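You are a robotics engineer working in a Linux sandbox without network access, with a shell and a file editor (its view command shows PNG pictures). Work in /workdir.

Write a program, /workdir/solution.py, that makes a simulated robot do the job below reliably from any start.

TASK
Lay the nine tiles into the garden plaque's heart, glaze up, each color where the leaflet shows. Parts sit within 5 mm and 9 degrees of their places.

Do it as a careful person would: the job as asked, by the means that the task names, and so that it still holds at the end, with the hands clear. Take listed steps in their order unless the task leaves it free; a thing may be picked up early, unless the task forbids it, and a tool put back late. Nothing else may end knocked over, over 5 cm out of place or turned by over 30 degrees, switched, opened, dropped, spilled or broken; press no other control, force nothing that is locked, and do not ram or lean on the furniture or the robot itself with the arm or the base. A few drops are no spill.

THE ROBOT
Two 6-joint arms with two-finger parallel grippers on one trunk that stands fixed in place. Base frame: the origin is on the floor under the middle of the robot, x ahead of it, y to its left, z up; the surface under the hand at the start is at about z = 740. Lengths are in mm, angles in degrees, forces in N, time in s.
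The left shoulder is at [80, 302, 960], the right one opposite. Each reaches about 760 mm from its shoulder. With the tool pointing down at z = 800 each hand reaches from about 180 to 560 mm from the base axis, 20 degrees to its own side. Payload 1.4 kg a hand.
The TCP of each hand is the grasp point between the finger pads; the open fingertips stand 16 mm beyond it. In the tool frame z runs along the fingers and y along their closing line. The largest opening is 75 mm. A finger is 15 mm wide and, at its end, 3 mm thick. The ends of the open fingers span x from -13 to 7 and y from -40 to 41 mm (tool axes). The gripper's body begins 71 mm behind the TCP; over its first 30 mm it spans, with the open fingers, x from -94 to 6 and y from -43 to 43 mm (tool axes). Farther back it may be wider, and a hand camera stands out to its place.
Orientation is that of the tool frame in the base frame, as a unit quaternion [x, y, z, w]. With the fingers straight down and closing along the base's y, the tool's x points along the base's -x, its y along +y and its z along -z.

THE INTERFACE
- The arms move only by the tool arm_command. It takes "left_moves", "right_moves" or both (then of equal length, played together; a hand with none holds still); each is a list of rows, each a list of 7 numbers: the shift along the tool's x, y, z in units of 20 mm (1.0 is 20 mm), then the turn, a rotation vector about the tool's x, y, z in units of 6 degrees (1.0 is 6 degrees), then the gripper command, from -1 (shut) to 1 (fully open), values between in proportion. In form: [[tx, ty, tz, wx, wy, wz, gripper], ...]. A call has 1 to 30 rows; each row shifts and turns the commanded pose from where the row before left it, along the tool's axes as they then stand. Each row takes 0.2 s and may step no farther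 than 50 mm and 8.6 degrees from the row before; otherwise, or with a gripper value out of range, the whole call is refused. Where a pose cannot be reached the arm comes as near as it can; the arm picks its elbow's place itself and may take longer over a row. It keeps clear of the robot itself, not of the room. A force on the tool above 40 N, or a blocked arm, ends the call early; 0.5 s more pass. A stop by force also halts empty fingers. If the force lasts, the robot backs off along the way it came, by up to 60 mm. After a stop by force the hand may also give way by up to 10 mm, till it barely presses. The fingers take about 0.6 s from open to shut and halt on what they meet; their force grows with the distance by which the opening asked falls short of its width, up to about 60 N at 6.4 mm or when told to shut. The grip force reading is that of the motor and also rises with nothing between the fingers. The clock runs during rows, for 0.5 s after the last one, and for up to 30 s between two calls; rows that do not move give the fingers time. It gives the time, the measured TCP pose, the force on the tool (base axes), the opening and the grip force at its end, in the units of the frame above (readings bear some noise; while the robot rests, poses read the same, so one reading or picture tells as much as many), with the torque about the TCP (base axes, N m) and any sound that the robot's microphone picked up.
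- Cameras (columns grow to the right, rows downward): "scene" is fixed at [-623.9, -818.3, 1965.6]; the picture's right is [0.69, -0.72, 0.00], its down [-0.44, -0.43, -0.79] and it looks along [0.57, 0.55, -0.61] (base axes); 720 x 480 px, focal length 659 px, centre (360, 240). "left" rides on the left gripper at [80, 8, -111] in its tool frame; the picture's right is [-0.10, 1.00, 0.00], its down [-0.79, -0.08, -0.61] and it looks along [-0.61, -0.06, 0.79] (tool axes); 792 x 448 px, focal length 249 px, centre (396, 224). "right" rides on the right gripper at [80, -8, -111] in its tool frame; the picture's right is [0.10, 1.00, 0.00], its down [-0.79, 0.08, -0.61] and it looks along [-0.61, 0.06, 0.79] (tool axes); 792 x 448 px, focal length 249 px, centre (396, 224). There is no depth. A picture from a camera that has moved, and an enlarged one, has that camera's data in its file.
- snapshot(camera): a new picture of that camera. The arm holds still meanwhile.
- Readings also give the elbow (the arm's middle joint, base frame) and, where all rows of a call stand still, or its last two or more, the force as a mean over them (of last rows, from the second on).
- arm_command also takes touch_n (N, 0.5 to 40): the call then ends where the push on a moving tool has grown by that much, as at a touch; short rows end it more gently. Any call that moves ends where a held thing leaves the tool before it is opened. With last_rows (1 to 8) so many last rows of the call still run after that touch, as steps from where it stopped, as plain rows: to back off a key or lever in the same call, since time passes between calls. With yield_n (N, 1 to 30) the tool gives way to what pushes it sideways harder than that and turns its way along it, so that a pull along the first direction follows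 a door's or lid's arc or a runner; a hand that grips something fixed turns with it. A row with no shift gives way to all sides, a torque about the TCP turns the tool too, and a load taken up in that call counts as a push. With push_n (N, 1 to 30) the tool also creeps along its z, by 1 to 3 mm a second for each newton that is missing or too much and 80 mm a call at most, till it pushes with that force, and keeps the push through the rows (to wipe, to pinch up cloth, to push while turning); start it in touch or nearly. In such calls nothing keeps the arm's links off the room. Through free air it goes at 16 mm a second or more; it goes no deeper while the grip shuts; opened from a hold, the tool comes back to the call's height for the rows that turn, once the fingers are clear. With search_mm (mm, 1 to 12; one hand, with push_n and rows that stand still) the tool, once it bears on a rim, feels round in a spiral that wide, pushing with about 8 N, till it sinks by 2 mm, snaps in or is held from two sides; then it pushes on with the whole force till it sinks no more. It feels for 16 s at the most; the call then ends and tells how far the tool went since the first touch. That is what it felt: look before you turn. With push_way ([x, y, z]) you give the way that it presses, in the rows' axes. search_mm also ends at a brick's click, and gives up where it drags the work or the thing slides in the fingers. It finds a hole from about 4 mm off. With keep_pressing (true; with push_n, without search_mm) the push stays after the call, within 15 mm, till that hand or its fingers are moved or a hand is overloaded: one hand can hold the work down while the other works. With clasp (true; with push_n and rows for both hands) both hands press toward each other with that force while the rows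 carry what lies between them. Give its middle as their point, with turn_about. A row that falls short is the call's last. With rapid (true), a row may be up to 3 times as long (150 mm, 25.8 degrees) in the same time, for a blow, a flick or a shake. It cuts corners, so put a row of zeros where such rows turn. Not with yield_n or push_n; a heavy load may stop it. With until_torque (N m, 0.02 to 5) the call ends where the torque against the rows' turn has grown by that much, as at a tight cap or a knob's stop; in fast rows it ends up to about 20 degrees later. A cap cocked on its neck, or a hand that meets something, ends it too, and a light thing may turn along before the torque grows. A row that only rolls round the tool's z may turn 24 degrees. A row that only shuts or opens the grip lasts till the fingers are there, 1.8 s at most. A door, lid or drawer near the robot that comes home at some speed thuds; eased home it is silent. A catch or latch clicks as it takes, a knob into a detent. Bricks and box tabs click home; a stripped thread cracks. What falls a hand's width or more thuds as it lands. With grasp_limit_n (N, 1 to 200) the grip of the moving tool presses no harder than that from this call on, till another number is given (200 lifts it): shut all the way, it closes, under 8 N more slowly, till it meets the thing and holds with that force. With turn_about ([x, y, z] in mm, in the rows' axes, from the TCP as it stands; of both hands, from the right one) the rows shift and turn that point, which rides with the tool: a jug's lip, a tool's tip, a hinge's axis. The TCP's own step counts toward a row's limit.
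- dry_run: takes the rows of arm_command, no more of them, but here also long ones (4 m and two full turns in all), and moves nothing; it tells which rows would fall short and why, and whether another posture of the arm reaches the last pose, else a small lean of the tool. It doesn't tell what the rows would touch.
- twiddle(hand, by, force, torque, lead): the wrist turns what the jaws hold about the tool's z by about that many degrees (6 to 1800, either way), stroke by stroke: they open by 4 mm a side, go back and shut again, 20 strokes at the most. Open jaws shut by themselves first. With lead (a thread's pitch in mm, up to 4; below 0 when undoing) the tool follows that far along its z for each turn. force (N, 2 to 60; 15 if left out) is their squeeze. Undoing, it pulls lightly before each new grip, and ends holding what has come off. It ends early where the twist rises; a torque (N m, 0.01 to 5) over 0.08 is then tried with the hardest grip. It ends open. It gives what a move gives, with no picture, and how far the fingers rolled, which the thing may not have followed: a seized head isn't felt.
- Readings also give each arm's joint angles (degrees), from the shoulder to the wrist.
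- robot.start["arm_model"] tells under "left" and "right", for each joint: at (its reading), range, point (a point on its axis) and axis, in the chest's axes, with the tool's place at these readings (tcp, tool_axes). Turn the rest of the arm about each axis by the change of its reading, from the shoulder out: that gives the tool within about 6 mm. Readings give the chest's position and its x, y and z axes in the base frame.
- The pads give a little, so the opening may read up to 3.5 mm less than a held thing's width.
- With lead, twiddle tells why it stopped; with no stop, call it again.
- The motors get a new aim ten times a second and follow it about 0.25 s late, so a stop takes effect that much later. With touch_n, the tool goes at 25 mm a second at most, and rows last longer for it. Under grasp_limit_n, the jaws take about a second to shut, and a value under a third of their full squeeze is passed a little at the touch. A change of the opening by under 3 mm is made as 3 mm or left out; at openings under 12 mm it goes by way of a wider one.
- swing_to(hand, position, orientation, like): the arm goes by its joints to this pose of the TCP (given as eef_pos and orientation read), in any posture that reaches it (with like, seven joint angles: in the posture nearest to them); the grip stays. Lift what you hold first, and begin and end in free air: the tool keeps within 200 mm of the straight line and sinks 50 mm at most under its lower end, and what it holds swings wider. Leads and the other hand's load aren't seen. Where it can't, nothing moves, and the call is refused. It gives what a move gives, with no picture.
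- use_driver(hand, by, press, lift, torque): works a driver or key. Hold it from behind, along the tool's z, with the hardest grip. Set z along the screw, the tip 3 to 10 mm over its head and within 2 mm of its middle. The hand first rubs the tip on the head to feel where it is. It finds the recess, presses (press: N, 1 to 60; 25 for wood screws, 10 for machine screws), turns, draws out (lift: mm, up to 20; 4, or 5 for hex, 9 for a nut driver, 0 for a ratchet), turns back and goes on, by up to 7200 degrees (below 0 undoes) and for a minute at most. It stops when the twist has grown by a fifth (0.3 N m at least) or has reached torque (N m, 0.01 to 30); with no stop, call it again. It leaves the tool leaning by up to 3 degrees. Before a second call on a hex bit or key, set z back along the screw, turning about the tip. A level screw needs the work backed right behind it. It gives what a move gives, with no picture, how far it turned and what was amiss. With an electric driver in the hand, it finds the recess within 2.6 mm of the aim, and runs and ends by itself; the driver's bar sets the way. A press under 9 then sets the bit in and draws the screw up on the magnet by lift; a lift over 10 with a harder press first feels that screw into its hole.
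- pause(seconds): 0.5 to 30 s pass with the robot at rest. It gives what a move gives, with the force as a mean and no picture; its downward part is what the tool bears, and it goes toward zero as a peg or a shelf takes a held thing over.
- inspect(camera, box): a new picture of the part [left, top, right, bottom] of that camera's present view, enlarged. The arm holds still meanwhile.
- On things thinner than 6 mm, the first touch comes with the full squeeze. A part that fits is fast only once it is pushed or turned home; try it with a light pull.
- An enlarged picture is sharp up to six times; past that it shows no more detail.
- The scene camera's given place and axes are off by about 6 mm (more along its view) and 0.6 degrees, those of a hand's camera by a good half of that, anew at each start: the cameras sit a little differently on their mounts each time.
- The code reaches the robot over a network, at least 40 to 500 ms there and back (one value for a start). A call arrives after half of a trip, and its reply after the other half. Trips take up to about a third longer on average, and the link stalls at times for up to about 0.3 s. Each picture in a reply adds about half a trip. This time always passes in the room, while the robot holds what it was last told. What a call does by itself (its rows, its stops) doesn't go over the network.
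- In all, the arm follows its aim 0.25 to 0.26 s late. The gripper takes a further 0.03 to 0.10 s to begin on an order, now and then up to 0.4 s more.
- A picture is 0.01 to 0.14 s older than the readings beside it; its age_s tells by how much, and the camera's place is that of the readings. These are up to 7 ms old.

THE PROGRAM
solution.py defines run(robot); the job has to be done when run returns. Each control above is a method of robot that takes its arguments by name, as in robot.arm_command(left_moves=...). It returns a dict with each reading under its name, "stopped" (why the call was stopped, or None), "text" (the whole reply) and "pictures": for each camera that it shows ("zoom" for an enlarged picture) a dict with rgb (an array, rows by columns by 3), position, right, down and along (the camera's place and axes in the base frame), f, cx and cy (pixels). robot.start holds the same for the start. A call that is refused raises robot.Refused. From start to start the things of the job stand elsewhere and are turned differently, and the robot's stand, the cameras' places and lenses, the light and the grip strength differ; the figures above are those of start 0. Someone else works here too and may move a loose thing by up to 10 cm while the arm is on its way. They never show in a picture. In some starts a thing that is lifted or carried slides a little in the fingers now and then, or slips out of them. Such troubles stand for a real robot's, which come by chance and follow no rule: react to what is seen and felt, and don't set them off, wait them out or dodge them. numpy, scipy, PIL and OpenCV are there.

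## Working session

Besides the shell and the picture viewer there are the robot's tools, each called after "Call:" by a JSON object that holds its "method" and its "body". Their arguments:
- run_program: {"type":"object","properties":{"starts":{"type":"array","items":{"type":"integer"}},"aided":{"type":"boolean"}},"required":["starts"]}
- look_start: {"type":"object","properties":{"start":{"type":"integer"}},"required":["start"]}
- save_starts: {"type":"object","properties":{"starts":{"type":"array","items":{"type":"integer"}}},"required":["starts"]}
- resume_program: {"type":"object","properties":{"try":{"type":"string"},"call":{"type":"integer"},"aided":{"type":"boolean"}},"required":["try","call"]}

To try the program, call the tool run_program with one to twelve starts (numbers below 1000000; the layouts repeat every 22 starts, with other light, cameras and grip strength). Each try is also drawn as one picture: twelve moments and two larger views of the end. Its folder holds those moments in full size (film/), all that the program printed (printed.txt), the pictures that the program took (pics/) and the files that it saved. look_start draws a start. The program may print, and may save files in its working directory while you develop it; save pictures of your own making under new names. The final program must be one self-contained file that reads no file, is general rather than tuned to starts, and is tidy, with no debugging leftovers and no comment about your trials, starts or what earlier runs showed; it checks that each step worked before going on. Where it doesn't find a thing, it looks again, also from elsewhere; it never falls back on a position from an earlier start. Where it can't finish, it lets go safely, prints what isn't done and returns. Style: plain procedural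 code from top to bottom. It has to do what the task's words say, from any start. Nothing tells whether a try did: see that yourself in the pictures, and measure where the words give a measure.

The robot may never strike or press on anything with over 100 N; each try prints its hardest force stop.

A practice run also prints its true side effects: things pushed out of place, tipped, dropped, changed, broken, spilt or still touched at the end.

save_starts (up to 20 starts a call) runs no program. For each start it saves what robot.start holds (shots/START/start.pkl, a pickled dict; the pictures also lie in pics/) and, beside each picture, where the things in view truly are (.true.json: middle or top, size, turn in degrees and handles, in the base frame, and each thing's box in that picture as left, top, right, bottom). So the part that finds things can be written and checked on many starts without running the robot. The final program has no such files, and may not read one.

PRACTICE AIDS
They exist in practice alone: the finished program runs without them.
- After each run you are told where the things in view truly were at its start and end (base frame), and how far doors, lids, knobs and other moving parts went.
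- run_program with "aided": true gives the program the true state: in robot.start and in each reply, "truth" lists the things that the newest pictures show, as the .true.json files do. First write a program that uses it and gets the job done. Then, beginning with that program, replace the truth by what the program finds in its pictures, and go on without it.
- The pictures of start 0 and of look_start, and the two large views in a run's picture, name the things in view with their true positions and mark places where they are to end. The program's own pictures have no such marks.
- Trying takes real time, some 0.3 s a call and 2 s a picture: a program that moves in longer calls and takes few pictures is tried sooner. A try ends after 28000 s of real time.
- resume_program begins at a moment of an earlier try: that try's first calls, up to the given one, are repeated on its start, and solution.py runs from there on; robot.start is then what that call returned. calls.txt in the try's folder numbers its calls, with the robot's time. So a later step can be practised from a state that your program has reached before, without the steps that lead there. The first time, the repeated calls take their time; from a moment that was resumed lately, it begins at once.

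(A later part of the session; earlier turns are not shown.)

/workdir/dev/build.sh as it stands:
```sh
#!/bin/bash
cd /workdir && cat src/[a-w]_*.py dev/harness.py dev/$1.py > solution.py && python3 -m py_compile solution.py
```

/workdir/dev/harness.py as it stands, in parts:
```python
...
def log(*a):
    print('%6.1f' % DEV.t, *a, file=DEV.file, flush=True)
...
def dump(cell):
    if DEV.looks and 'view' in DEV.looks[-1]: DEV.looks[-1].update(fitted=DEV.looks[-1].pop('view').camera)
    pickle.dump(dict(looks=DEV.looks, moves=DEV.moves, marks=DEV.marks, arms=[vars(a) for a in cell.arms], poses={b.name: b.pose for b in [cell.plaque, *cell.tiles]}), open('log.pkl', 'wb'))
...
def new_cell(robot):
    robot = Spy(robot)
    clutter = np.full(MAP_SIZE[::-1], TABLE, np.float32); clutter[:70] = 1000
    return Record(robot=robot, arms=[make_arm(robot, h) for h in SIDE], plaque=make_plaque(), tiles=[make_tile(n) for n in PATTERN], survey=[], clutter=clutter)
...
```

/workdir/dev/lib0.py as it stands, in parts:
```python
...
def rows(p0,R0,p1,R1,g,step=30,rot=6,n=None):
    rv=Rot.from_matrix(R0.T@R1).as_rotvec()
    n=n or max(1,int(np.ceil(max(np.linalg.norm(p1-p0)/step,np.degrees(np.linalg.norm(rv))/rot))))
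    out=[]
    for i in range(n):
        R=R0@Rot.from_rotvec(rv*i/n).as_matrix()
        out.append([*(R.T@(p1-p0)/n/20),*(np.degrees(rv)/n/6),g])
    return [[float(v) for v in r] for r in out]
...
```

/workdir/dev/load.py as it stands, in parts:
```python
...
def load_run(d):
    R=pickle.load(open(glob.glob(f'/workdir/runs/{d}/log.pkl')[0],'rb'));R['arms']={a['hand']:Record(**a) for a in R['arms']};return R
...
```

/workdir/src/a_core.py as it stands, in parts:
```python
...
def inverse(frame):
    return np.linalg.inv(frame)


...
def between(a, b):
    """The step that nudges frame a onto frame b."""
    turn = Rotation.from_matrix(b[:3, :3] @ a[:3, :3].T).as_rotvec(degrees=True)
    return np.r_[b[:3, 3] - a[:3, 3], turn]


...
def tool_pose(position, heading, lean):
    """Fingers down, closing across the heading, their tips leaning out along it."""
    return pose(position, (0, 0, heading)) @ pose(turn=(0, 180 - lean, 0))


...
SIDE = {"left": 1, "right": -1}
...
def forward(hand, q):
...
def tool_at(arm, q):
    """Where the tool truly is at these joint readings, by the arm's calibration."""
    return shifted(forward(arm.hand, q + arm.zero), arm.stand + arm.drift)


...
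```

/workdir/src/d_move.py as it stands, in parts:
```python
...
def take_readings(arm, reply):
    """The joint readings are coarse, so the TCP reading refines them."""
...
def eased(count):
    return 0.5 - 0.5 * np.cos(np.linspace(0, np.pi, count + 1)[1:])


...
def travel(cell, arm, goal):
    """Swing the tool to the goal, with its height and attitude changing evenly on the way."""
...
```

```bash
cd /workdir; grep -v " look " runs/015_start1/log.txt | cut -c1-190
```

```text
  62.7 cal left 6 worst 1.102222237720838 [ 0.   -0.03  0.65 -0.94 -0.91 -0.34] [0.   0.   0.98] [515.76  -4.41 740.  ] -45.33282676678298
 132.0 cal right 6 worst 1.74144573129405 [-1.82  0.07  0.78  2.25 -0.97 -3.09] [ 0.06 -0.43 -0.94] [511.54  -9.91 740.  ] -46.18227839200627
 132.0 spotted [0.91 0.94 0.96 0.99 0.94 0.99 0.95 0.85 0.96]
 132.0 MARK green call 49 cpu 27
 132.0 PLAN green left 45.0 32 direct
 158.3 watch green 0.88 [-2.21 -2.08  0.   -0.   -0.   -0.8 ] cam [ 0.01 -0.07 -1.    0.09  0.01  0.  ]
 161.7   hover [-2.56  0.56 -8.04 -0.06  0.93  0.12] [ 0.12  1.01 -0.   -0.13 -0.57 -0.68]
 164.5   trimmed [ 0.87  1.01 -7.1   0.11  0.29  0.35] [ 0.05  0.39 -0.2   0.19 -0.27  0.05]
 166.7   down [ 1.66  0.35  1.36 -0.03 -0.44  0.29] [-0.    0.69  0.33 -0.72 -0.2   0.32]
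 166.7 watch green 0.91 [-0.69  1.2  -0.   -0.    0.    0.16] cam [-0.    0.16  1.91  0.   -0.04 -0.  ]
 168.5   before closing [-0.7   1.1   0.24  0.09 -0.13 -0.14]
 170.7   closed 34.6 35.76955262170048 25.5 [-0.49  1.06  0.54  0.08 -0.17 -0.05]
 182.1 held green 0.86 [ 1.48  1.24 -0.73  2.47  0.3   2.55] lvl [-1.63  1.17] depth 6.532684979046188
 182.1 plaque 0.98 [np.float64(0.98)] [ 0.9   1.55 -1.1   0.03  0.08 -0.03]
 182.1   entry [0. 0.] seat [-0.01  1.13]
 184.8   hover [ 2.1  -2.69  8.27 -0.86  0.05 -1.19] [ 0.11 -0.02 -0.16 -0.44 -0.48 -0.24]
 187.5   trimmed [-0.59  0.98  7.72 -0.46  0.85  0.11] [ 0.15  0.04 -0.51  0.1  -0.16 -0.03]
 189.5   down [-0.9   2.67 -7.07  0.2   0.7   0.2 ] [-0.1   0.63  0.   -0.57 -0.49  0.09]
 189.5 held green 0.96 [ 2.66 -1.03 -1.73 -1.51 -0.38 -1.7 ] lvl [ 2.01 -0.43] depth 4.896938115683831
 189.5 plaque 0.99 [np.float64(0.99)] [-0.   -0.18  0.19  0.11  0.09 -0.12]
 189.5   miss [-2.98  4.94 -5.63  1.67  0.95  2.01] [-0.06  0.59  0.17 -0.68 -0.42  0.09]
 194.2   hover [-0.54  1.18 -2.48  0.78 -0.05  0.63] [ 0.16  1.27 -0.72  0.2   0.49  0.62]
 194.2   trimmed [-0.54  1.18 -2.48  0.78 -0.05  0.63] [ 0.16  1.27 -0.72  0.2   0.49  0.62]
 196.2   down [ 0.72 -0.39  2.01 -0.28 -0.34 -0.33] [ 0.13  0.72  0.03 -0.56  0.38  0.25]
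 196.2 held green 0.97 [ 1.05 -0.26 -0.6  -0.4  -0.16 -0.44] lvl [-0.01 -0.28] depth 4.330681248470114
 196.2 plaque 0.97 [np.float64(0.97)] [ 0.73  0.86  0.34  0.05  0.09 -0.07]
 196.2   miss [-0.46 -0.14  2.34  0.13 -0.3   0.15] [ 0.18  0.71  0.1  -0.59  0.44  0.24]
 200.9 plaque 0.99 [np.float64(0.99)] [-0.62 -0.86 -0.49  0.09  0.16 -0.04]
 200.9 EXAMINE green 0.43 [-0.37  1.42  0.76 -1.9  -2.3   0.55]
 200.9 MARK blue call 77 cpu 30
 200.9 PLAN blue right 45.0 8 direct
 224.2 watch blue 0.96 [-2.79  0.68  0.    0.    0.   -0.23] cam [-0.1   0.1  -1.34 -0.07 -0.17  0.  ]
 227.7   hover [-1.32 -2.92 -4.92 -0.53  0.44 -0.36] [ 0.15  0.71  0.31 -0.36 -0.35 -0.24]
 230.5   trimmed [-0.11 -0.24 -3.92 -0.18 -0.07 -0.04] [ 0.19  0.28  0.23 -0.   -0.16  0.07]
 232.6   down [ 1.99  0.05  1.03  0.29 -0.33 -0.14] [-0.03  0.44  0.44 -0.65 -0.09 -0.01]
 232.6 watch blue 0.84 [-0.6  -0.81 -0.    0.    0.    0.18] cam [ 0.04  0.05  0.48 -0.15 -0.13 -0.  ]
 232.6   before closing [-0.22 -1.34  1.    0.39 -0.37  0.09]
 235.3   closed 35.6 36.183766184073576 25.1 [ 1.48 -0.07  2.19  0.22 -0.27  0.04]
 246.7 held blue 0.93 [ 2.09 -0.09 -1.3   0.54  0.18 -0.11] lvl [-0.53  0.44] depth 7.906310820553017
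 246.7 plaque 0.77 [np.float64(0.97), np.float64(0.57)] [0.84 1.14 1.11 0.04 0.03 0.17]
 246.7   entry [-1.9   2.74] seat [-0.02  1.13]
 249.3   hover [-0.73  0.17  0.24 -0.3   0.11  0.01] [-0.3   0.66 -0.04 -0.13  0.31  0.41]
 249.3   trimmed [-0.73  0.17  0.24 -0.3   0.11  0.01] [-0.3   0.66 -0.04 -0.13  0.31  0.41]
 251.3   down [ 0.72  1.21  1.38  0.07 -0.32  0.11] [-0.18  0.52 -0.09 -0.25  0.43  0.4 ]
 251.3 held blue 0.91 [ 0.34 -0.05 -0.37 -0.14 -0.25  0.08] lvl [ 0.11 -0.25] depth 7.51193538241392
 251.3 plaque 0.81 [np.float64(0.99), np.float64(0.62)] [ 0.9  -0.7  -0.    0.06  0.01  0.07]
 251.3   miss [-0.24 -0.85  1.87  0.19 -0.12 -0.07] [-0.21  0.44  0.04 -0.35  0.41  0.42]
 255.9 plaque 0.7 [np.float64(0.94), np.float64(0.46)] [-2.08 -0.97 -0.63  0.02 -0.01  0.03]
 255.9 EXAMINE blue 0.96 [-0.22  1.88  1.49  0.96 -0.28 -0.21]
 255.9 MARK teal call 99 cpu 33
 255.9 PLAN teal left 90.0 15 direct
 272.2 watch teal 0.75 [-0.87  0.31  0.   -0.   -0.    0.05] cam [ 0.05 -0.02 -1.76  0.2   0.19  0.  ]
 275.6   hover [-3.55  0.24 -0.29  0.09  0.76  0.36] [ 0.09  0.71  0.09  0.05 -0.4  -0.33]
 278.4   trimmed [ 0.31  0.36  0.05  0.04 -0.09  0.07] [-0.02  0.38  0.07  0.35 -0.31 -0.14]
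 280.5   down [ 1.19 -0.15 -0.19 -0.03 -0.47  0.01] [-0.    0.57  0.41 -0.61 -0.24 -0.12]
 280.5 watch teal 0.76 [-0.83  0.38 -0.    0.    0.   -0.36] cam [-0.    0.06  0.91 -0.18 -0.11  0.  ]
 280.5   before closing [ 0.19  1.47 -1.63  0.02 -0.43 -0.33]
 282.9   closed 51.5 52.0 23.1 [ 1.42  0.87  1.62 -0.04 -0.47 -0.25]
 295.5 held teal 0.86 [ 2.57  2.69 -2.65  1.58  1.31  0.28] lvl [-2.13 -0.28] depth 5.886221002132132
 295.5 plaque 0.8 [np.float64(0.99), np.float64(0.48), np.float64(0.94)] [ 2.21  0.07  0.38 -0.16 -0.19  0.26]
 295.5   entry [-2.5   2.51] seat [1.11 1.72]
 298.1   hover [ 6.08 -3.46 18.87 -1.29 -1.56 -0.2 ] [ 0.22 -1.46 -0.01 -0.24  0.2   0.3 ]
 307.8   trimmed [-1.01  0.54 20.73 -0.28  0.01 -0.08] [-0.04 -0.35 -0.51  0.45  0.18 -0.14]
 309.6   down [-1.1   1.1   2.86 -0.26  0.15 -0.11] [-0.19 -2.19  0.71 -0.32 -0.14 -0.38]
 309.6 held teal 0.73 [ 0.05  0.   -0.41 -0.72 -0.74 -0.44] lvl [0.94 0.29] depth 5.522789481333952
 309.6 plaque 0.85 [np.float64(0.96), np.float64(0.77), np.float64(0.81)] [-0.1  -0.17 -0.84 -0.11  0.03  0.09]
 309.6   miss [ 1.13 -2.23  4.04  0.58  0.83  0.25] [-0.15 -2.09  0.57 -0.27 -0.11 -0.32]
 315.5 held teal 0.77 [-0.28 -0.2  -0.31 -0.22 -0.94 -0.07] lvl [2.47 0.69] depth 5.204160509416528
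 315.5 plaque 0.82 [np.float64(0.98), np.float64(0.66), np.float64(0.83)] [-0.65 -0.46  0.41 -0.15 -0.2   0.15]
 315.5   miss [ 0.52 -0.1   8.63  1.45  2.4  -0.15] [-0.04 -0.28 -0.39  0.05  0.14 -0.11]
 321.0 plaque 0.78 [np.float64(0.96), np.float64(0.71), np.float64(0.66)] [ 0.02 -1.   -0.21 -0.04 -0.14  0.26]
 321.0 EXAMINE teal 0.97 [ 1.52  0.24  0.88 -0.12 -0.25  0.45]
 321.0 MARK white call 131 cpu 36
 321.0 PLAN white right 0.0 21 direct
 340.5 watch white 0.8 [-3.22 -1.36 -0.   -0.    0.   -0.19] cam [-0.03 -0.11  1.7   0.27 -0.08  0.  ]
 343.9   hover [-3.09 -1.09 -3.04 -0.19  0.44 -0.38] [ 0.14  0.57  0.57 -0.62 -0.45 -0.45]
 345.3   trimmed [-1.01 -1.03 -1.56 -0.25  0.19 -0.47] [ 0.07  0.41  0.18 -0.   -0.36 -0.12]
 347.4   down [-0.81 -1.15  0.12 -0.26  0.18 -0.39] [ 0.04  0.5   0.64 -0.53 -0.07  0.23]
 347.4 watch white 0.96 [-0.92  0.14 -0.    0.    0.   -0.19] cam [-0.02 -0.1   1.31 -0.01 -0.06  0.  ]
 349.4   before closing [ 1.29  0.01  0.28 -0.27 -0.4   0.09]
 351.3   closed 51.2 52.0 21.8 [ 1.38 -0.14  0.35 -0.28 -0.42  0.07]
 358.9 held white 0.99 [ 0.47  0.41 -0.43 -0.13  0.49  0.02] lvl [-0.28 -0.47] depth 6.967861346129585
 358.9 plaque 0.91 [np.float64(0.97), np.float64(0.98), np.float64(0.72), np.float64(0.99)] [ 0.57 -1.81  0.92 -0.09  0.09 -0.05]
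 358.9   entry [2.87 2.36] seat [-0.23 -0.56]
 361.6   hover [ 3.64  1.95  3.72  0.28 -0.97 -0.09] [ 0.23  0.23  0.5  -1.1   0.52  0.59]
 363.0   trimmed [ 0.11  0.58  5.62  0.17 -0.11  0.6 ] [ 0.13  0.08  0.21 -0.55 -0.08  0.04]
 365.0   down [-0.42 -0.09  3.57  0.09 -0.09  0.46] [ 0.11 -0.33  0.8  -0.93 -0.29 -0.4 ]
 365.0 held white 0.83 [-0.28 -0.28  0.33 -0.29  0.48  0.14] lvl [-0.12 -0.7 ] depth 7.329889917629142
 365.0 plaque 0.93 [np.float64(0.92), np.float64(0.92), np.float64(0.98), np.float64(0.9)] [ 0.18  0.05  0.6  -0.16  0.29 -0.08]
 365.0   miss [-5.41  0.4   3.51  0.56 -0.88  0.4 ] [ 0.14 -0.81  1.7  -1.37 -0.27 -0.36]
 372.3 held white 0.81 [ 0.07  0.14 -0.08 -0.13 -0.03  0.03] lvl [-0.07 -1.49] depth 7.261217590002246
 372.3 plaque 0.74 [np.float64(0.9), np.float64(0.88), np.float64(0.88), np.float64(0.29)] [ 0.25  0.44  0.52 -0.24  0.2  -0.34]
 372.3   miss [-1.33  0.19  9.33  1.22 -1.33  0.48] [ 0.3  -0.55  0.82 -0.47 -0.42 -0.12]
 374.1 held white 0.8 [-0.02 -0.02  0.01 -0.02 -0.02  0.  ] lvl [ 0.01 -1.42] depth 7.2749211079284315
 374.1 plaque 0.74 [np.float64(0.89), np.float64(0.9), np.float64(0.89), np.float64(0.27)] [ 0.12  0.57  0.44 -0.25  0.16 -0.4 ]
 374.1   miss [-1.54  0.04  9.41  1.24 -1.17  0.25] [ 0.31 -0.28  0.57 -0.08 -0.38  0.07]
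 380.1 held white 0.77 [ 0.02  0.04 -0.03  0.03 -0.01  0.02] lvl [-0.03 -1.59] depth 7.248482374743617
 380.1 plaque 0.88 [np.float64(0.9), np.float64(0.95), np.float64(0.69), np.float64(0.96)] [ 0.76  0.87 -0.24 -0.12  0.1  -0.15]
 380.1   miss [-1.88  0.04  9.84  1.2  -1.27  0.33] [ 0.45 -0.28  0.65 -0.68 -0.52 -0.01]
 382.0 held white 0.76 [-0.02 -0.02  0.02  0.    0.   -0.  ] lvl [ 0.21 -1.63] depth 7.264250184637898
 382.0 plaque 0.9 [np.float64(0.88), np.float64(0.95), np.float64(0.77), np.float64(1.0)] [-0.05  0.13  0.57 -0.11  0.12 -0.16]
 382.0   miss [-1.79  0.17  9.67  1.39 -1.15  0.18] [ 0.44 -0.27  0.6  -0.36 -0.72  0.09]
 383.9 held white 0.79 [ 0.01  0.01 -0.    0.02  0.01  0.01] lvl [ 0.19 -1.72] depth 7.259356812778179
 383.9 plaque 0.86 [np.float64(0.88), np.float64(0.93), np.float64(0.67), np.float64(0.96)] [ 0.01  0.02  0.26 -0.05  0.14 -0.14]
 383.9   miss [-1.36  0.31  9.66  1.38 -1.25  0.17] [ 0.48 -0.28  0.65 -0.22 -0.76  0.11]
 390.1   hover [ 7.02 -2.83 11.3   0.29 -1.25 -0.35] [-0.42 -1.28  0.27 -0.64 -0.54 -0.23]
 392.8   trimmed [ 0.63 -0.15 14.57 -0.55 -0.48 -0.2 ] [-0.42 -0.4  -0.7   0.27 -0.05 -0.17]
 394.6   down [ 0.11  0.38 -2.68 -0.37 -0.33 -0.02] [-0.22 -1.14  0.62 -1.22  0.48 -0.15]
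 394.6 held white 0.94 [-0.35 -0.46  0.2   0.4  -0.41 -0.15] lvl [-0.5   0.54] depth 7.42408635911158
 394.6 plaque 0.39 [np.float64(0.42), np.float64(0.24), np.float64(0.54), np.float64(0.36)] [ 0.06 -0.14 -0.06  0.15  0.21 -0.07]
 394.6   miss [-4.56  1.04 -2.5  -0.88 -0.16  0.2 ] [-0.17 -1.5   1.29 -1.58  0.49 -0.1 ]
 406.3 held white 0.83 [ 0.38  0.45 -0.18 -0.31  0.31  0.11] lvl [ 0.4  -0.47] depth 7.275124687442034
 406.3 plaque 0.95 [np.float64(0.99), np.float64(1.0), np.float64(0.87), np.float64(0.95)] [ 0.63  0.35 -0.28 -0.05  0.2   0.14]
 406.3   miss [-1.42 -0.64  7.15  0.67 -0.27 -0.17] [ 0.25 -0.62 -0.23 -0.58 -0.64 -0.2 ]
 408.2 held white 0.78 [ 0.07  0.15 -0.09  0.03  0.02  0.11] lvl [ 0.43 -0.48] depth 7.186582118014865
 408.2 plaque 0.94 [np.float64(1.0), np.float64(0.95), np.float64(0.84), np.float64(0.96)] [ 0.11  0.02  0.57 -0.04  0.21 -0.01]
 408.2   miss [-1.32 -0.54  7.16  0.68 -0.26 -0.33] [ 0.27 -0.38 -0.3  -0.26 -0.63  0.05]
 410.0 held white 0.8 [-0.19 -0.27  0.16  0.15  0.01 -0.14] lvl [ 0.31 -0.38] depth 7.339807051933285
 410.0 plaque 0.9 [np.float64(0.96), np.float64(0.95), np.float64(0.73), np.float64(0.96)] [-0.27 -0.26  0.58 -0.1   0.13 -0.06]
 410.0   miss [-0.95  0.17  8.01  0.59 -0.18  0.1 ] [ 0.26 -0.51 -0.35  0.18 -0.72  0.11]
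 413.2 held white 0.82 [ 0.15  0.18 -0.1  -0.08 -0.    0.1 ] lvl [ 0.39 -0.55] depth 7.244072597685502
 413.2 plaque 0.95 [np.float64(1.0), np.float64(0.92), np.float64(0.86), np.float64(1.0)] [ 0.08  0.14  0.32 -0.1   0.11 -0.09]
 413.2   miss [-0.63 -0.05  6.4   0.76 -0.24 -0.  ] [ 0.25 -0.3  -0.13 -0.27 -0.76  0.1 ]
 418.1 plaque 0.88 [np.float64(0.92), np.float64(0.94), np.float64(0.68), np.float64(0.97)] [-0.56  1.25 -0.23 -0.05  0.34 -0.29]
 418.1 EXAMINE white 0.73 [-2.27 -2.77  6.5   1.94 -2.32 -0.58]
 418.1 MARK red call 192 cpu 44
 418.1 NO WAY red
 418.1 MARK pink call 192 cpu 44
 418.1 PLAN pink left 135.0 0 stop
 435.6 watch pink 0.93 [-0.35 -1.42 -0.    0.   -0.   -0.5 ] cam [ 0.02  0.09  0.55 -0.03  0.01  0.  ]
 439.0   hover [ -5.91   0.36 -11.98   0.67   2.33   0.03] [ 0.29  0.48  0.15 -0.01  0.37 -0.65]
 441.8   trimmed [ -0.47   0.66 -10.4    0.32   1.22   0.13] [ 0.02  0.13 -0.04  0.91  0.27 -0.29]
 444.1   down [0.09 0.48 0.16 0.09 0.19 0.12] [-0.05  0.64 -0.14  0.33  0.32 -0.24]
 444.1 watch pink 0.97 [-0.3  -0.67 -0.    0.   -0.    0.01] cam [-0.01  0.05  1.11 -0.11  0.    0.  ]
 444.1   before closing [-0.46  0.45 -0.85  0.09  0.26  0.11]
 446.8   closed 50.4 51.5836407668196 24.2 [ 1.54 -0.62  1.16 -0.04 -0.32  0.22]
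 460.2 held pink 0.93 [-0.22 -0.4  -0.22  0.65  0.68  0.64] lvl [-0.42 -0.74] depth 8.05615406474159
 464.7   set down [ 0.1   1.15 -2.7  -0.11 -0.21 -0.19]
 469.9 MARK pink call 211 cpu 46
 469.9 PLAN pink left 322.5 37 direct
 484.2 watch pink 0.91 [ 1.2   0.1   0.    0.    0.   -0.36] cam [-0.07 -0.01 -0.42  0.   -0.33 -0.  ]
 487.6   hover [-2.26  0.76  3.66  0.4   0.68  0.13] [-0.5   0.52  0.47 -0.16 -0.72 -0.45]
 489.0   trimmed [-0.8   0.36  4.94  0.35  0.37 -0.11] [-0.41  0.41  0.08  0.45 -0.52 -0.48]
 491.0   down [ 0.37 -0.75  0.1   0.11  0.14 -0.1 ] [-0.38  0.92 -0.32  0.47 -0.53 -0.58]
 491.0 watch pink 0.91 [-0.82 -0.   -0.   -0.    0.    2.13] cam [ 0.04  0.03  0.47  0.1  -0.01  0.  ]
 492.8   before closing [-0.34 -1.1   0.43 -0.36 -0.49  0.75]
 494.8   closed 50.2 51.59573955989272 25.5 [-0.75 -0.7   0.14 -0.24 -0.5   0.71]
 501.6 held pink 0.9 [-0.12  0.27 -0.12 -0.74 -0.72 -2.16] lvl [ 0.86 -0.05] depth 6.87749252704516
 501.6 plaque 0.71 [np.float64(0.86), np.float64(0.84), np.float64(0.85), np.float64(0.83), np.float64(0.16)] [-0.36  0.57  1.39  0.17  0.22  0.28]
 501.6   entry [0.41 0.15] seat [-1.03 -1.05]
 504.5   hover [ 3.2  -2.74  4.71 -0.49 -1.05 -0.45] [-0.3   0.6  -0.48 -0.    0.04  0.31]
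 508.7   trimmed [-0.51  0.86  5.51 -0.43  0.11 -0.01] [-0.13  0.03 -0.09 -0.04 -0.27 -0.06]
 510.7   down [-1.23 -0.55 -1.14 -0.26  0.27 -0.17] [-0.15  0.68 -0.34 -0.04 -0.65 -0.13]
 510.7 held pink 0.86 [-0.75  3.61  1.41  0.87  1.03  0.42] lvl [-1.32  0.21] depth 8.40148181449215
 510.7 plaque 0.35 [np.float64(0.16), np.float64(0.17), np.float64(0.39), np.float64(0.81), np.float64(0.24)] [ 0.12 -0.47  0.31  0.15  0.2   0.14]
 510.7   miss [-2.59 -2.67 -2.62 -1.24 -0.97 -0.69] [-0.23  0.58 -0.11 -0.11 -0.64 -0.21]
 516.7 held pink 0.85 [-0.02  0.18  0.06  0.09 -0.01  0.17] lvl [-1.42  0.06] depth 8.456018531349212
 516.7 plaque 0.2 [np.float64(0.24), np.float64(0.03), np.float64(0.16), np.float64(0.42), np.float64(0.14)] [-0.33  0.5  -0.12  0.03  0.1   0.04]
 516.7   miss [ 1.16  0.57  2.04 -1.09 -1.04 -0.33] [-0.01  0.31 -1.    0.2  -0.46 -0.24]
 518.6 held pink 0.83 [-0.04  0.03  0.03 -0.04  0.03 -0.11] lvl [-1.16  0.19] depth 8.486781543134462
 518.6 plaque 0.35 [np.float64(0.27), np.float64(0.1), np.float64(0.35), np.float64(0.87), np.float64(0.16)] [ 0.48 -1.24 -0.88 -0.06  0.01  0.01]
 518.6   miss [-0.38  1.95  2.51 -0.91 -0.67 -0.04] [-0.06  0.3  -0.99  0.32 -0.47 -0.39]
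 522.0 held pink 0.82 [ 0.    0.   -0.    0.02  0.01  0.03] lvl [-1.26  0.25] depth 8.484431883228346
 522.0 plaque 0.33 [np.float64(0.18), np.float64(0.1), np.float64(0.32), np.float64(0.88), np.float64(0.18)] [ 0.37 -0.39  0.15  0.07  0.15  0.04]
 522.0   miss [ 0.18  1.82  3.51 -1.16 -0.84  0.17] [-0.07  0.32 -1.23  0.73 -0.45 -0.08]
 523.9 held pink 0.83 [-0.02  0.06  0.03  0.    0.02  0.01] lvl [-1.45  0.1 ] depth 8.516408262975464
 523.9 plaque 0.37 [np.float64(0.21), np.float64(0.1), np.float64(0.32), np.float64(1.0), np.float64(0.24)] [ 0.64  0.47 -0.75 -0.16  0.3   0.04]
 523.9   miss [-0.15  0.88  4.3  -0.95 -1.22 -0.04] [-0.16  0.22 -1.09  0.71 -0.45 -0.23]
 528.9 plaque 0.6 [np.float64(0.78), np.float64(0.68), np.float64(0.88), np.float64(0.54), np.float64(0.14)] [ 1.64 -1.48 -0.16  0.5   0.52 -0.04]
 528.9 EXAMINE pink 0.75 [-1.02 -0.65  1.64  2.8  -3.08 -0.86]
```

```bash
cd /workdir/dev && cat >> load.py <<'EOF'
def moves(run,t0,t1):
    R=load_run(run)
    for m in R['moves']:
        if t0<=m['t']<=t1:
            a=R['arms'][m['hand']];a.drift=np.zeros(3)
            print('%.1f %-18s n%2d'%(m['t'],m['by'][:18],m['n']),'z %.1f aimz %.1f'%(tool_at(a,m['q'])[2,3],tool_at(a,m['aim'])[2,3]),'dq',m['q']-m['q0'],'lead',m['aim']-m['q'],'F',np.array(m['force']))
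    print(m['q'])
EOF
python3 -c "
exec(open('load.py').read())
moves('015_start1',280,318);moves('015_start1',351,396)"
```

```text
280.5 glide/sink         n 8 z 767.1 aimz 761.8 dq [-0.05  3.09  1.1  -3.79 -0.02  0.  ] lead [-0.    0.57  0.41 -0.61 -0.24 -0.12] F [ 0.3 -0.1  2. ]
282.9 set_fingers/take   n 3 z 764.0 aimz 761.8 dq [-0.02  0.22  0.49 -0.63  0.04 -0.11] lead [-0.09  0.38 -0.09  0.09 -0.24 -0.12] F [-1.8  1.1  0.8]
285.5 glide/rise         n10 z 800.4 aimz 814.0 dq [-0.01 -4.25 -2.18  8.19  0.01 -0.  ] lead [-0.08 -1.43 -1.02  0.68 -0.24 -0.12] F [ 0.4  0.5 -4.5]
290.5 travel/lay         n22 z 809.2 aimz 811.8 dq [  9.61   6.09 -12.49  -2.88  13.7   68.6 ] lead [ 0.2   0.12 -0.8   0.3   0.26  0.4 ] F [-1.3  1.4 -0.3]
295.5 travel/lay         n22 z 821.4 aimz 823.1 dq [ 10.49  16.53 -34.    27.98  13.6   69.9 ] lead [ 0.36  0.51 -1.36  0.79  0.46  0.6 ] F [-7.9  6.6 -1.7]
298.1 glide/sink         n 8 z 785.4 aimz 797.8 dq [ 0.52 -0.94 10.13 -9.15  0.07  0.72] lead [ 0.22 -1.46 -0.01 -0.24  0.2   0.3 ] F [ 7.6 -5.5 -1.7]
299.5 trim/come_down     n 4 z 784.9 aimz 789.1 dq [ 0.08  0.05  0.04 -0.68  0.21 -0.  ] lead [ 0.1  -0.45 -0.06 -0.8  -0.01  0.09] F [ 6.3 -2.9 -0.1]
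300.9 trim/come_down     n 4 z 784.9 aimz 788.9 dq [-0.   0.   0.  -0.2 -0.1 -0.3] lead [ 0.06 -0.4  -0.06 -1.37  0.09  0.23] F [ 4.5 -2.5  0.9]
302.2 trim/come_down     n 4 z 784.9 aimz 789.1 dq [-0.02 -0.03  0.06 -0.13  0.01  0.  ] lead [ 0.01 -0.37 -0.12 -1.86  0.09  0.28] F [ 4.3 -3.   0.3]
303.6 trim/come_down     n 4 z 784.9 aimz 789.3 dq [ 0.02  0.04 -0.06 -0.18 -0.01 -0.1 ] lead [-0.07 -0.41 -0.06 -2.24  0.09  0.43] F [-9.6  7.6  0. ]
305.0 trim/come_down     n 4 z 785.5 aimz 789.4 dq [-0.02 -0.03 -0.02 -1.5  -0.09  0.5 ] lead [-0.12 -0.37 -0.05 -1.12  0.19  0.07] F [-4.1  2.5 -0.8]
306.4 trim/come_down     n 4 z 786.1 aimz 789.0 dq [-0.16  0.   -0.12 -0.03 -0.01 -0.09] lead [-0.04 -0.37  0.08 -0.25  0.2  -0.13] F [ 0.3 -0.5 -1.7]
307.8 trim/come_down     n 4 z 783.6 aimz 788.7 dq [ 0.04 -0.03  0.58  0.3   0.02 -0.2 ] lead [-0.04 -0.35 -0.51  0.45  0.18 -0.14] F [ 4.1 -2.3 -0.3]
309.6 glide/sink         n 6 z 784.5 aimz 799.9 dq [ 0.07 -0.1   0.    0.01  0.08  0.1 ] lead [-0.19 -2.19  0.71 -0.32 -0.14 -0.38] F [ 5.3 -3.8 -3.3]
311.4 trim/lay           n 4 z 780.4 aimz 785.7 dq [ 0.01  0.14  0.76 -0.97 -0.25  0.16] lead [-0.05 -0.54 -0.19  0.38  0.14 -0.09] F [ 1.9 -1.7 -0.9]
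312.8 trim/lay           n 4 z 780.4 aimz 784.7 dq [ 0.08  0.04 -0.06  0.02  0.01  0.4 ] lead [-0.11 -0.44 -0.12 -0.03  0.14 -0.28] F [-2.6  2.8 -0.7]
314.1 trim/lay           n 4 z 780.0 aimz 784.5 dq [-0.    0.05 -0.01 -0.18  0.   -0.3 ] lead [-0.14 -0.45 -0.12 -0.21  0.14 -0.09] F [-6.8  4.9 -1.5]
315.5 trim/lay           n 4 z 779.8 aimz 784.1 dq [-0.11 -0.06  0.21 -0.51  0.    0.2 ] lead [-0.07 -0.34 -0.33  0.05  0.13 -0.16] F [-3.2  2.7 -0.7]
317.8 set_fingers/let_go n 3 z 779.7 aimz 784.1 dq [ 0.05  0.06 -0.06 -0.   -0.    0.05] lead [-0.09 -0.34 -0.33  0.06  0.14 -0.16] F [ 0.5  0.8 -0.4]
[ 21.7   63.68  39.17  58.47  59.4  -54.3 ]
351.3 set_fingers/take   n 3 z 761.0 aimz 756.6 dq [ 0.02  0.01  0.01  0.   -0.01  0.  ] lead [ 0.02  0.49  0.25 -0.03 -0.07 -0.01] F [ 0.9 -0.9  2.1]
353.9 glide/rise         n10 z 797.6 aimz 811.0 dq [ 0.01 -4.09 -2.31  8.09 -0.01 -0.  ] lead [ 0.01 -1.44 -0.83  0.59 -0.06 -0.01] F [-0.2  0.2 -3.6]
358.9 travel/lay         n22 z 825.7 aimz 824.5 dq [ 25.4   22.25 -46.8    8.62  15.    58.8 ] lead [ 0.14  0.14  0.01 -0.22  0.26  0.48] F [-6.  -3.6 -1.2]
361.6 glide/sink         n 8 z 799.6 aimz 795.7 dq [ 0.09  1.02  3.82 -4.42  0.07  0.44] lead [ 0.23  0.23  0.5  -1.1   0.52  0.59] F [-2.9 -2.9 -0.5]
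363.0 trim/come_down     n 4 z 797.6 aimz 796.3 dq [ 0.08  0.15  0.29 -1.28  0.6   0.6 ] lead [ 0.13  0.08  0.21 -0.55 -0.08  0.04] F [ 1.1 -0.5  0.5]
365.0 glide/sink         n 7 z 782.7 aimz 782.5 dq [ 0.01  1.14  1.21 -2.41 -0.1  -0.1 ] lead [ 0.11 -0.33  0.8  -0.93 -0.29 -0.4 ] F [2.9 1.4 0.4]
366.8 trim/lay           n 4 z 782.2 aimz 778.0 dq [ 0.14 -0.52  1.09 -0.63  0.01 -0.46] lead [ 0.26  0.12  0.61  0.06 -0.28  0.11] F [7.3 2.8 1.6]
368.2 trim/lay           n 4 z 779.0 aimz 777.6 dq [ 0.14 -0.08  0.73  0.32 -0.01  0.4 ] lead [ 0.28  0.2  -0.13  0.33 -0.27  0.08] F [-7.3 -6.2 -0.7]
369.6 trim/lay           n 4 z 779.0 aimz 777.8 dq [ 0.06  0.04 -0.08  0.    0.11 -0.  ] lead [ 0.26  0.16 -0.05  0.01 -0.39  0.13] F [-3.4 -3.4  0.6]
370.9 trim/lay           n 4 z 778.1 aimz 778.0 dq [ 0.01  0.17 -0.13 -0.02 -0.    0.2 ] lead [ 0.27 -0.01  0.08 -0.24 -0.38 -0.01] F [-8.7 -6.5  0. ]
372.3 trim/lay           n 4 z 777.1 aimz 778.2 dq [ 0.    0.1   0.08 -0.42 -0.   -0.  ] lead [ 0.28 -0.11  0.   -0.04 -0.38 -0.12] F [4.4 1.3 0.1]
374.1 trim/lay           n 4 z 777.0 aimz 776.7 dq [ 0.05 -0.56  1.1  -0.63 -0.05 -0.2 ] lead [ 0.31  0.16 -0.28  0.36 -0.37  0.03] F [-1.8 -3.4 -1.1]
376.0 trim/lay           n 4 z 777.0 aimz 776.5 dq [ 0.06 -0.4   0.71 -0.1   0.11  0.24] lead [ 0.3   0.12 -0.14  0.25 -0.48  0.02] F [6.6 2.8 1. ]
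377.4 trim/lay           n 4 z 776.6 aimz 776.6 dq [ 0.01 -0.04  0.17 -0.02 -0.    0.  ] lead [ 0.33  0.16 -0.3   0.16 -0.48  0.01] F [-14.1 -10.7  -0.1]
378.8 trim/lay           n 4 z 777.0 aimz 776.7 dq [-0.    0.   -0.09  0.11  0.   -0.1 ] lead [ 0.35  0.16 -0.21 -0.19 -0.48  0.11] F [-9.1 -7.8 -0.8]
380.1 trim/lay           n 4 z 777.0 aimz 776.9 dq [ 0.02  0.05 -0.07 -0.19  0.09  0.2 ] lead [ 0.36  0.11 -0.14 -0.24 -0.58 -0.02] F [-0.4 -1.5 -0.3]
382.0 trim/lay           n 4 z 777.0 aimz 776.7 dq [ 0.18 -0.43  0.86 -0.46  0.26 -0.09] lead [ 0.35  0.15 -0.22  0.07 -0.78  0.02] F [-5.2 -4.3 -0.4]
383.9 trim/lay           n 4 z 777.2 aimz 776.5 dq [ 0.1  -0.4   0.71 -0.24  0.06  0.07] lead [ 0.42  0.13 -0.11  0.14 -0.77  0.09] F [ 0.  -1.8  1. ]
385.7 trim/lay           n 4 z 777.1 aimz 776.4 dq [ 0.05 -0.34  0.65 -0.36  0.02  0.22] lead [ 0.5   0.06 -0.    0.32 -0.77 -0.05] F [2.7 0.8 0.5]
388.1 glide/rise         n 9 z 806.4 aimz 822.1 dq [ 0.42 -0.99 -5.08  7.82  0.09 -0.1 ] lead [ 0.08 -1.35 -0.67  0.27 -0.87  0.05] F [11.4  7.2 -3.1]
390.1 glide/sink         n 7 z 792.3 aimz 803.3 dq [-0.33 -1.12  5.79 -6.8  -1.09 -0.  ] lead [-0.42 -1.28  0.27 -0.64 -0.54 -0.23] F [ 7.6  5.8 -0.9]
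391.4 trim/come_down     n 4 z 790.9 aimz 795.8 dq [-0.5  -0.08  0.6  -1.21 -0.5  -0.1 ] lead [-0.41 -0.32 -0.33 -0.21 -0.04 -0.35] F [-6.9 -4.7 -0.9]
392.8 trim/come_down     n 4 z 788.9 aimz 796.1 dq [-0.22  0.08  0.37 -0.82  0.   -0.3 ] lead [-0.42 -0.4  -0.7   0.27 -0.05 -0.17] F [-4.2 -2.2 -0.9]
394.6 glide/sink         n 6 z 789.2 aimz 797.6 dq [ 0.01 -0.02 -0.02 -0.01  0.3   0.1 ] lead [-0.22 -1.14  0.62 -1.22  0.48 -0.15] F [ 2.5  2.3 -0.2]
[ 21.7   63.68  39.17  58.47  59.4  -54.3 ]
```

```bash
cd /workdir/dev && cat > t16.py <<'EOF'
exec(open('load.py').read())
for run in ('015_start1','015_start10'):
    R=load_run(run)
    for hand in SIDE:
        a=R['arms'][hand];a.drift=np.zeros(3)
        M=[m for m in R['moves'] if m['hand']==hand]
        L=R['looks']
        held=False;rows=[]
        for m in M:
            if m['by'].startswith('set_fingers/take'): held=True
            if m['by'].startswith('set_fingers/let_go'): held=False
            name=None
            if held:
                nx=[l['held'] for l in L if l['t']>=m['t']-0.01 and l['held']];pv=[l['held'] for l in L if l['t']<=m['t'] and l['held']]
                name=nx[0] if nx and (m['by'].startswith(('travel','glide/rise')) ) else (pv[-1] if pv else None)
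            rows.append((m,name))
        for j in (1,2,3):
            for sg in (1,-1):
                for kind in ('glide','travel'):
                    x=[(m['aim']-m['q'])[j] for m,n in rows if n is None and m['by'].startswith(kind) and sg*(m['q']-m['q0'])[j]>2.3]
                    y=[(n[:2],round(float((m['aim']-m['q'])[j]),2)) for m,n in rows if n and m['by'].startswith(kind) and sg*(m['q']-m['q0'])[j]>2.3]
                    if kind=='glide' and (x or y): print(run,hand,'j%d'%(j+1),sg,kind,'n',len(x),'%.2f+-%.2f'%(np.mean(x),np.std(x)) if x else '',' '.join('%s%.2f'%v for v in y[:12]))
EOF
python3 t16.py; grep -E "PLAN|SETBACK|EXAMINE|NO WAY|TEXT|cal |spotted" ../runs/015_start10/log.txt | cut -c1-170
```

```text
015_start1 left j2 1 glide n 7 0.66+-0.16 gr0.72
015_start1 left j2 -1 glide n 4 -0.98+-0.39 gr-1.27 te-1.43 pi-1.19 pi-1.73
015_start1 left j3 1 glide n 4 0.18+-0.18 gr-0.16 te-0.01 pi0.19
015_start1 left j3 -1 glide n 6 -1.14+-0.78 gr-0.92 gr-0.87 pi-0.52
015_start1 left j4 1 glide n 6 0.95+-0.46 gr0.54 gr0.47 te0.68 pi1.15 pi0.51
015_start1 left j4 -1 glide n 8 -0.10+-0.38 gr-0.44 te-0.24 pi-0.12 pi-1.51 pi-0.00 pi-0.04
015_start1 right j2 1 glide n 4 0.56+-0.10 
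015_start1 right j2 -1 glide n 1 0.25+-0.00 bl-1.12 wh-1.44
015_start1 right j3 1 glide n 2 0.44+-0.13 bl-0.04 wh0.50 wh0.27
015_start1 right j3 -1 glide n 2 -1.11+-0.93 bl-0.73 wh-0.83 wh-0.67
015_start1 right j4 1 glide n 3 0.87+-0.46 bl0.63 wh0.59 wh0.27
015_start1 right j4 -1 glide n 4 -0.54+-0.11 bl-0.13 bl-0.25 wh-1.10 wh-0.93 wh-0.64
015_start10 left j2 1 glide n 6 0.93+-0.14 gr0.21 gr1.13 pi0.38
015_start10 left j2 -1 glide n 3 -0.97+-0.17 pi-0.94
015_start10 left j3 1 glide n 3 -0.24+-0.27 
015_start10 left j3 -1 glide n 4 -0.62+-0.39 gr-0.45
015_start10 left j4 1 glide n 5 0.52+-0.29 gr0.29 pi0.80
015_start10 left j4 -1 glide n 7 -0.02+-0.09 gr-0.95 gr-0.70 pi-0.50 pi-0.73
015_start10 right j2 1 glide n 13 1.14+-0.33 re1.06 re1.44 pi1.89 pi2.55 pi3.23 pi3.06
015_start10 right j2 -1 glide n 9 -0.72+-0.38 gr-1.26 bl-1.31 wh-1.14 re-0.20 re-0.92 pi-0.99 pi0.81
015_start10 right j3 1 glide n 8 -0.61+-1.65 gr0.02 gr0.15 gr1.53 gr1.00 bl1.35 te0.31
015_start10 right j3 -1 glide n 9 -1.59+-0.86 gr-0.10 gr-0.43 bl-0.81 te-0.44 wh-1.17 wh-2.83 pi-4.09 pi-5.70 pi-7.64
015_start10 right j4 1 glide n 11 0.95+-0.37 gr0.72 gr0.08 gr0.51 bl0.64 te0.13 wh0.47 wh1.47 re1.37 re1.05 pi0.65 pi1.91 pi2.49
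015_start10 right j4 -1 glide n 22 -0.26+-0.39 gr-0.05 gr-0.20 gr-1.20 gr-0.93 bl-0.95 te-0.64 wh-0.56 wh0.15 re-0.03 re-0.84 pi1.05 pi1.83
  62.4 cal left 6 worst 5.170311230762536 [-0.52  1.18 -0.97  5.09  4.23 -1.99] [ 0.    0.   -1.27] [513.31 -86.05 740.  ] -42.78224647783217
 131.5 cal right 6 worst 5.227827461941786 [ 1.27 -0.14  0.66 -0.42 -0.37 -2.48] [-0.02 -0.29  0.42] [509.84 -89.74 740.  ] -43.35365710307823
 131.5 spotted [0.79 0.96 0.97 0.94 0.92 0.99 0.87 0.97 0.97]
 131.5 PLAN green left 45.0 27 stop
 196.0 PLAN green right 45.0 0 direct
 280.7 EXAMINE green 0.92 [-0.9  -0.18  2.13 -1.8  -0.54 -0.45]
 280.7 PLAN blue right 225.0 0 direct
 330.6 EXAMINE blue 0.95 [-0.93  1.13  1.69  0.36 -0.67 -0.12]
 330.6 PLAN teal right 90.0 15 direct
 372.8 EXAMINE teal 0.99 [ 1.07 -0.86  1.35 -0.24  0.3  -0.05]
 372.8 PLAN white right 180.0 15 direct
 495.5 EXAMINE white 0.94 [-0.74 -2.25  0.82  0.44  0.14  0.  ]
 495.5 PLAN red right 225.0 0 stop
 547.3 PLAN red right 45.0 21 direct
 605.0 EXAMINE red 0.95 [-0.56 -2.61  1.84  1.65  1.87  1.17]
 605.0 PLAN pink left 315.0 0 stop
 658.4 PLAN pink right 127.5 32 direct
 796.6 SETBACK the pink tile did not come to rest over its place
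 798.1 PLAN pink right 127.5 32 direct
 800.8 SETBACK the pink tile is not where it was seen
```

```bash
cd /workdir && cat > dev/x9.py <<'EOF'
def both(cell, aims, **kw):
    for arm, qs in zip(cell.arms, aims):
        fr = [forward(arm.hand, q) for q in [arm.aim, *qs]]
        kw[arm.hand + '_moves'] = [[*map(float, between(np.eye(4), inverse(a) @ b) / (20, 20, 20, 6, 6, 6)), 1.0] for a, b in zip(fr, fr[1:])]
        arm.aim = qs[-1]
    r = cell.robot.arm_command(**kw)
    for a in cell.arms: take_readings(a, r)
def run(robot):
    cell = new_cell(robot); D = []; E = np.eye(6); A = cell.arms
    d = np.array([0, 1, 0, -1, 0, 0.])
    try:
        q0 = []
        for arm, T in zip(A, (tool_pose((540, 230, 830), -20, 28), tool_pose((600, -230, 830), 10, 38))):
            travel(cell, arm, T); q0.append(arm.aim.copy())
        log(q0)
        def rec(tag, fn):
            b = [(a.q.copy(), a.aim.copy()) for a in A]
            both(cell, [fn(a, q) for a, q in zip(A, q0)])
            D.append((tag, b, [(a.q.copy(), a.aim.copy()) for a in A]))
        def shake():
            rec('shiver', lambda a, q: [np.r_[a.aim[0], a.q[1:4] + (0.1, -0.15, 0), a.aim[4:]] + E[5] * x for x in (1, -1, .7, 0)])
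        def path(a, q2, prof, lead):
            base = np.r_[a.aim[0], a.q[1:4], a.aim[4:]]; dq = d * (q2 - a.q[1])
            return [base + dq * t + np.array([0, lead, -0.15, -0.4 * np.sign(lead), 0, 0]) for t in prof]
        profs = {'e4': np.r_[eased(4), 1], 'e8': np.r_[eased(8), 1], 'e14': np.r_[eased(14), 1], 'out7': np.r_[np.sin(np.linspace(0, np.pi / 2, 8)[1:]), 1], 'lin4': np.r_[.25, .5, .75, 1, 1]}
        for rep in range(3):
            for L in (1.6, 3.2):
                for name, prof in profs.items():
                    rec('up', lambda a, q: path(a, q[1] - L, np.r_[eased(4), 1], -0.9)); shake()
                    rec((name, L), lambda a, q: path(a, q[1], prof, 0.7))
        for rep in range(2):
            for amp in (1.0, 1.3, 1.6, 1.9, 2.3):
                for sg in (1, 1, -1, -1):
                    rec(('pulse', sg * amp), lambda a, q: [np.r_[a.aim[0], a.q[1:4] + (x * sg * amp - 0.1, -0.15, 0), a.aim[4:]] for x in (1, 0, 0)])
    except Exception:
        log(traceback.format_exc()); print('EXC')
    pickle.dump((q0, D), open('log.pkl', 'wb'))
EOF
dev/build.sh x9
```

```text
(no output)
```

Call:
{"method": "run_program", "body": {"starts": [10,3]}}

```text
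start 10: the program ran to its end; ended at 216 s after 132 calls; force stops 0; side effects: none; picture: runs/016_start10/film.png
truly, at the start (base frame, mm): teal mosaic tile middle [390.0, 77.0, 747.0], turned -95.0 degrees; orange mosaic tile middle [421.0, 197.0, 747.0], turned 173.0 degrees; green mosaic tile middle [622.0, 102.0, 747.0], turned -87.0 degrees; yellow mosaic tile middle [352.0, -148.0, 747.0], turned -140.0 degrees; pink mosaic tile middle [457.0, 276.0, 747.0], turned -25.0 degrees; blue mosaic tile middle [503.0, -373.0, 747.0], turned -12.0 degrees; red mosaic tile middle [392.0, -505.0, 747.0], turned 157.0 degrees; purple mosaic tile middle [560.0, -288.0, 747.0], turned -163.0 degrees; white mosaic tile middle [516.0, -525.0, 747.0], turned -34.0 degrees; garden plaque middle [515.0, -100.0, 749.0], turned -90.0 degrees; purple candle jar middle [515.0, -630.0, 771.0], turned -90.0 degrees
truly, at the end (base frame, mm): teal mosaic tile middle [390.0, 77.0, 747.0], turned -95.0 degrees; orange mosaic tile middle [421.0, 197.0, 747.0], turned 173.0 degrees; green mosaic tile middle [622.0, 102.0, 747.0], turned -87.0 degrees; yellow mosaic tile middle [352.0, -148.0, 747.0], turned -140.0 degrees; pink mosaic tile middle [457.0, 276.0, 747.0], turned -25.0 degrees; blue mosaic tile middle [503.0, -373.0, 747.0], turned -12.0 degrees; red mosaic tile middle [392.0, -505.0, 747.0], turned 157.0 degrees; purple mosaic tile middle [560.0, -288.0, 747.0], turned -163.0 degrees; white mosaic tile middle [516.0, -525.0, 747.0], turned -34.0 degrees; garden plaque middle [515.0, -100.0, 749.0], turned -90.0 degrees; leaflet middle [788.0, -37.0, 873.0], turned -91.0 degrees; purple candle jar middle [515.0, -630.0, 771.0], turned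 -90.0 degrees

start 3: the program ran to its end; ended at 245 s after 133 calls; force stops 0; side effects: none; picture: runs/016_start3/film.png
truly, at the start (base frame, mm): teal mosaic tile middle [562.0, 161.0, 747.0], turned 89.0 degrees; orange mosaic tile middle [560.0, 329.0, 747.0], turned 66.0 degrees; green mosaic tile middle [321.0, 184.0, 747.0], turned -86.0 degrees; yellow mosaic tile middle [752.0, 206.0, 747.0], turned -123.0 degrees; pink mosaic tile middle [455.0, 347.0, 747.0], turned -41.0 degrees; blue mosaic tile middle [337.0, -144.0, 747.0], turned 107.0 degrees; red mosaic tile middle [545.0, -374.0, 747.0], turned 2.0 degrees; purple mosaic tile middle [512.0, -268.0, 747.0], turned 89.0 degrees; white mosaic tile middle [760.0, -371.0, 747.0], turned 59.0 degrees; green candle jar middle [515.0, -665.0, 771.0], turned -90.0 degrees; purple candle jar middle [565.0, -580.0, 771.0], turned -90.0 degrees
truly, at the end (base frame, mm): teal mosaic tile middle [494.0, 201.0, 747.0], turned 91.0 degrees; orange mosaic tile middle [560.0, 329.0, 747.0], turned 66.0 degrees; green mosaic tile middle [321.0, 184.0, 747.0], turned -86.0 degrees; yellow mosaic tile middle [752.0, 206.0, 747.0], turned -123.0 degrees; pink mosaic tile middle [455.0, 347.0, 747.0], turned -41.0 degrees; blue mosaic tile middle [337.0, -144.0, 747.0], turned 107.0 degrees; red mosaic tile middle [545.0, -374.0, 747.0], turned 2.0 degrees; purple mosaic tile middle [512.0, -268.0, 747.0], turned 89.0 degrees; white mosaic tile middle [760.0, -371.0, 747.0], turned 59.0 degrees; garden plaque middle [565.0, -50.0, 749.0], turned -90.0 degrees; leaflet middle [821.0, -104.0, 873.0], turned -92.0 degrees; purple candle jar middle [565.0, -580.0, 771.0], turned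 -90.0 degrees
```

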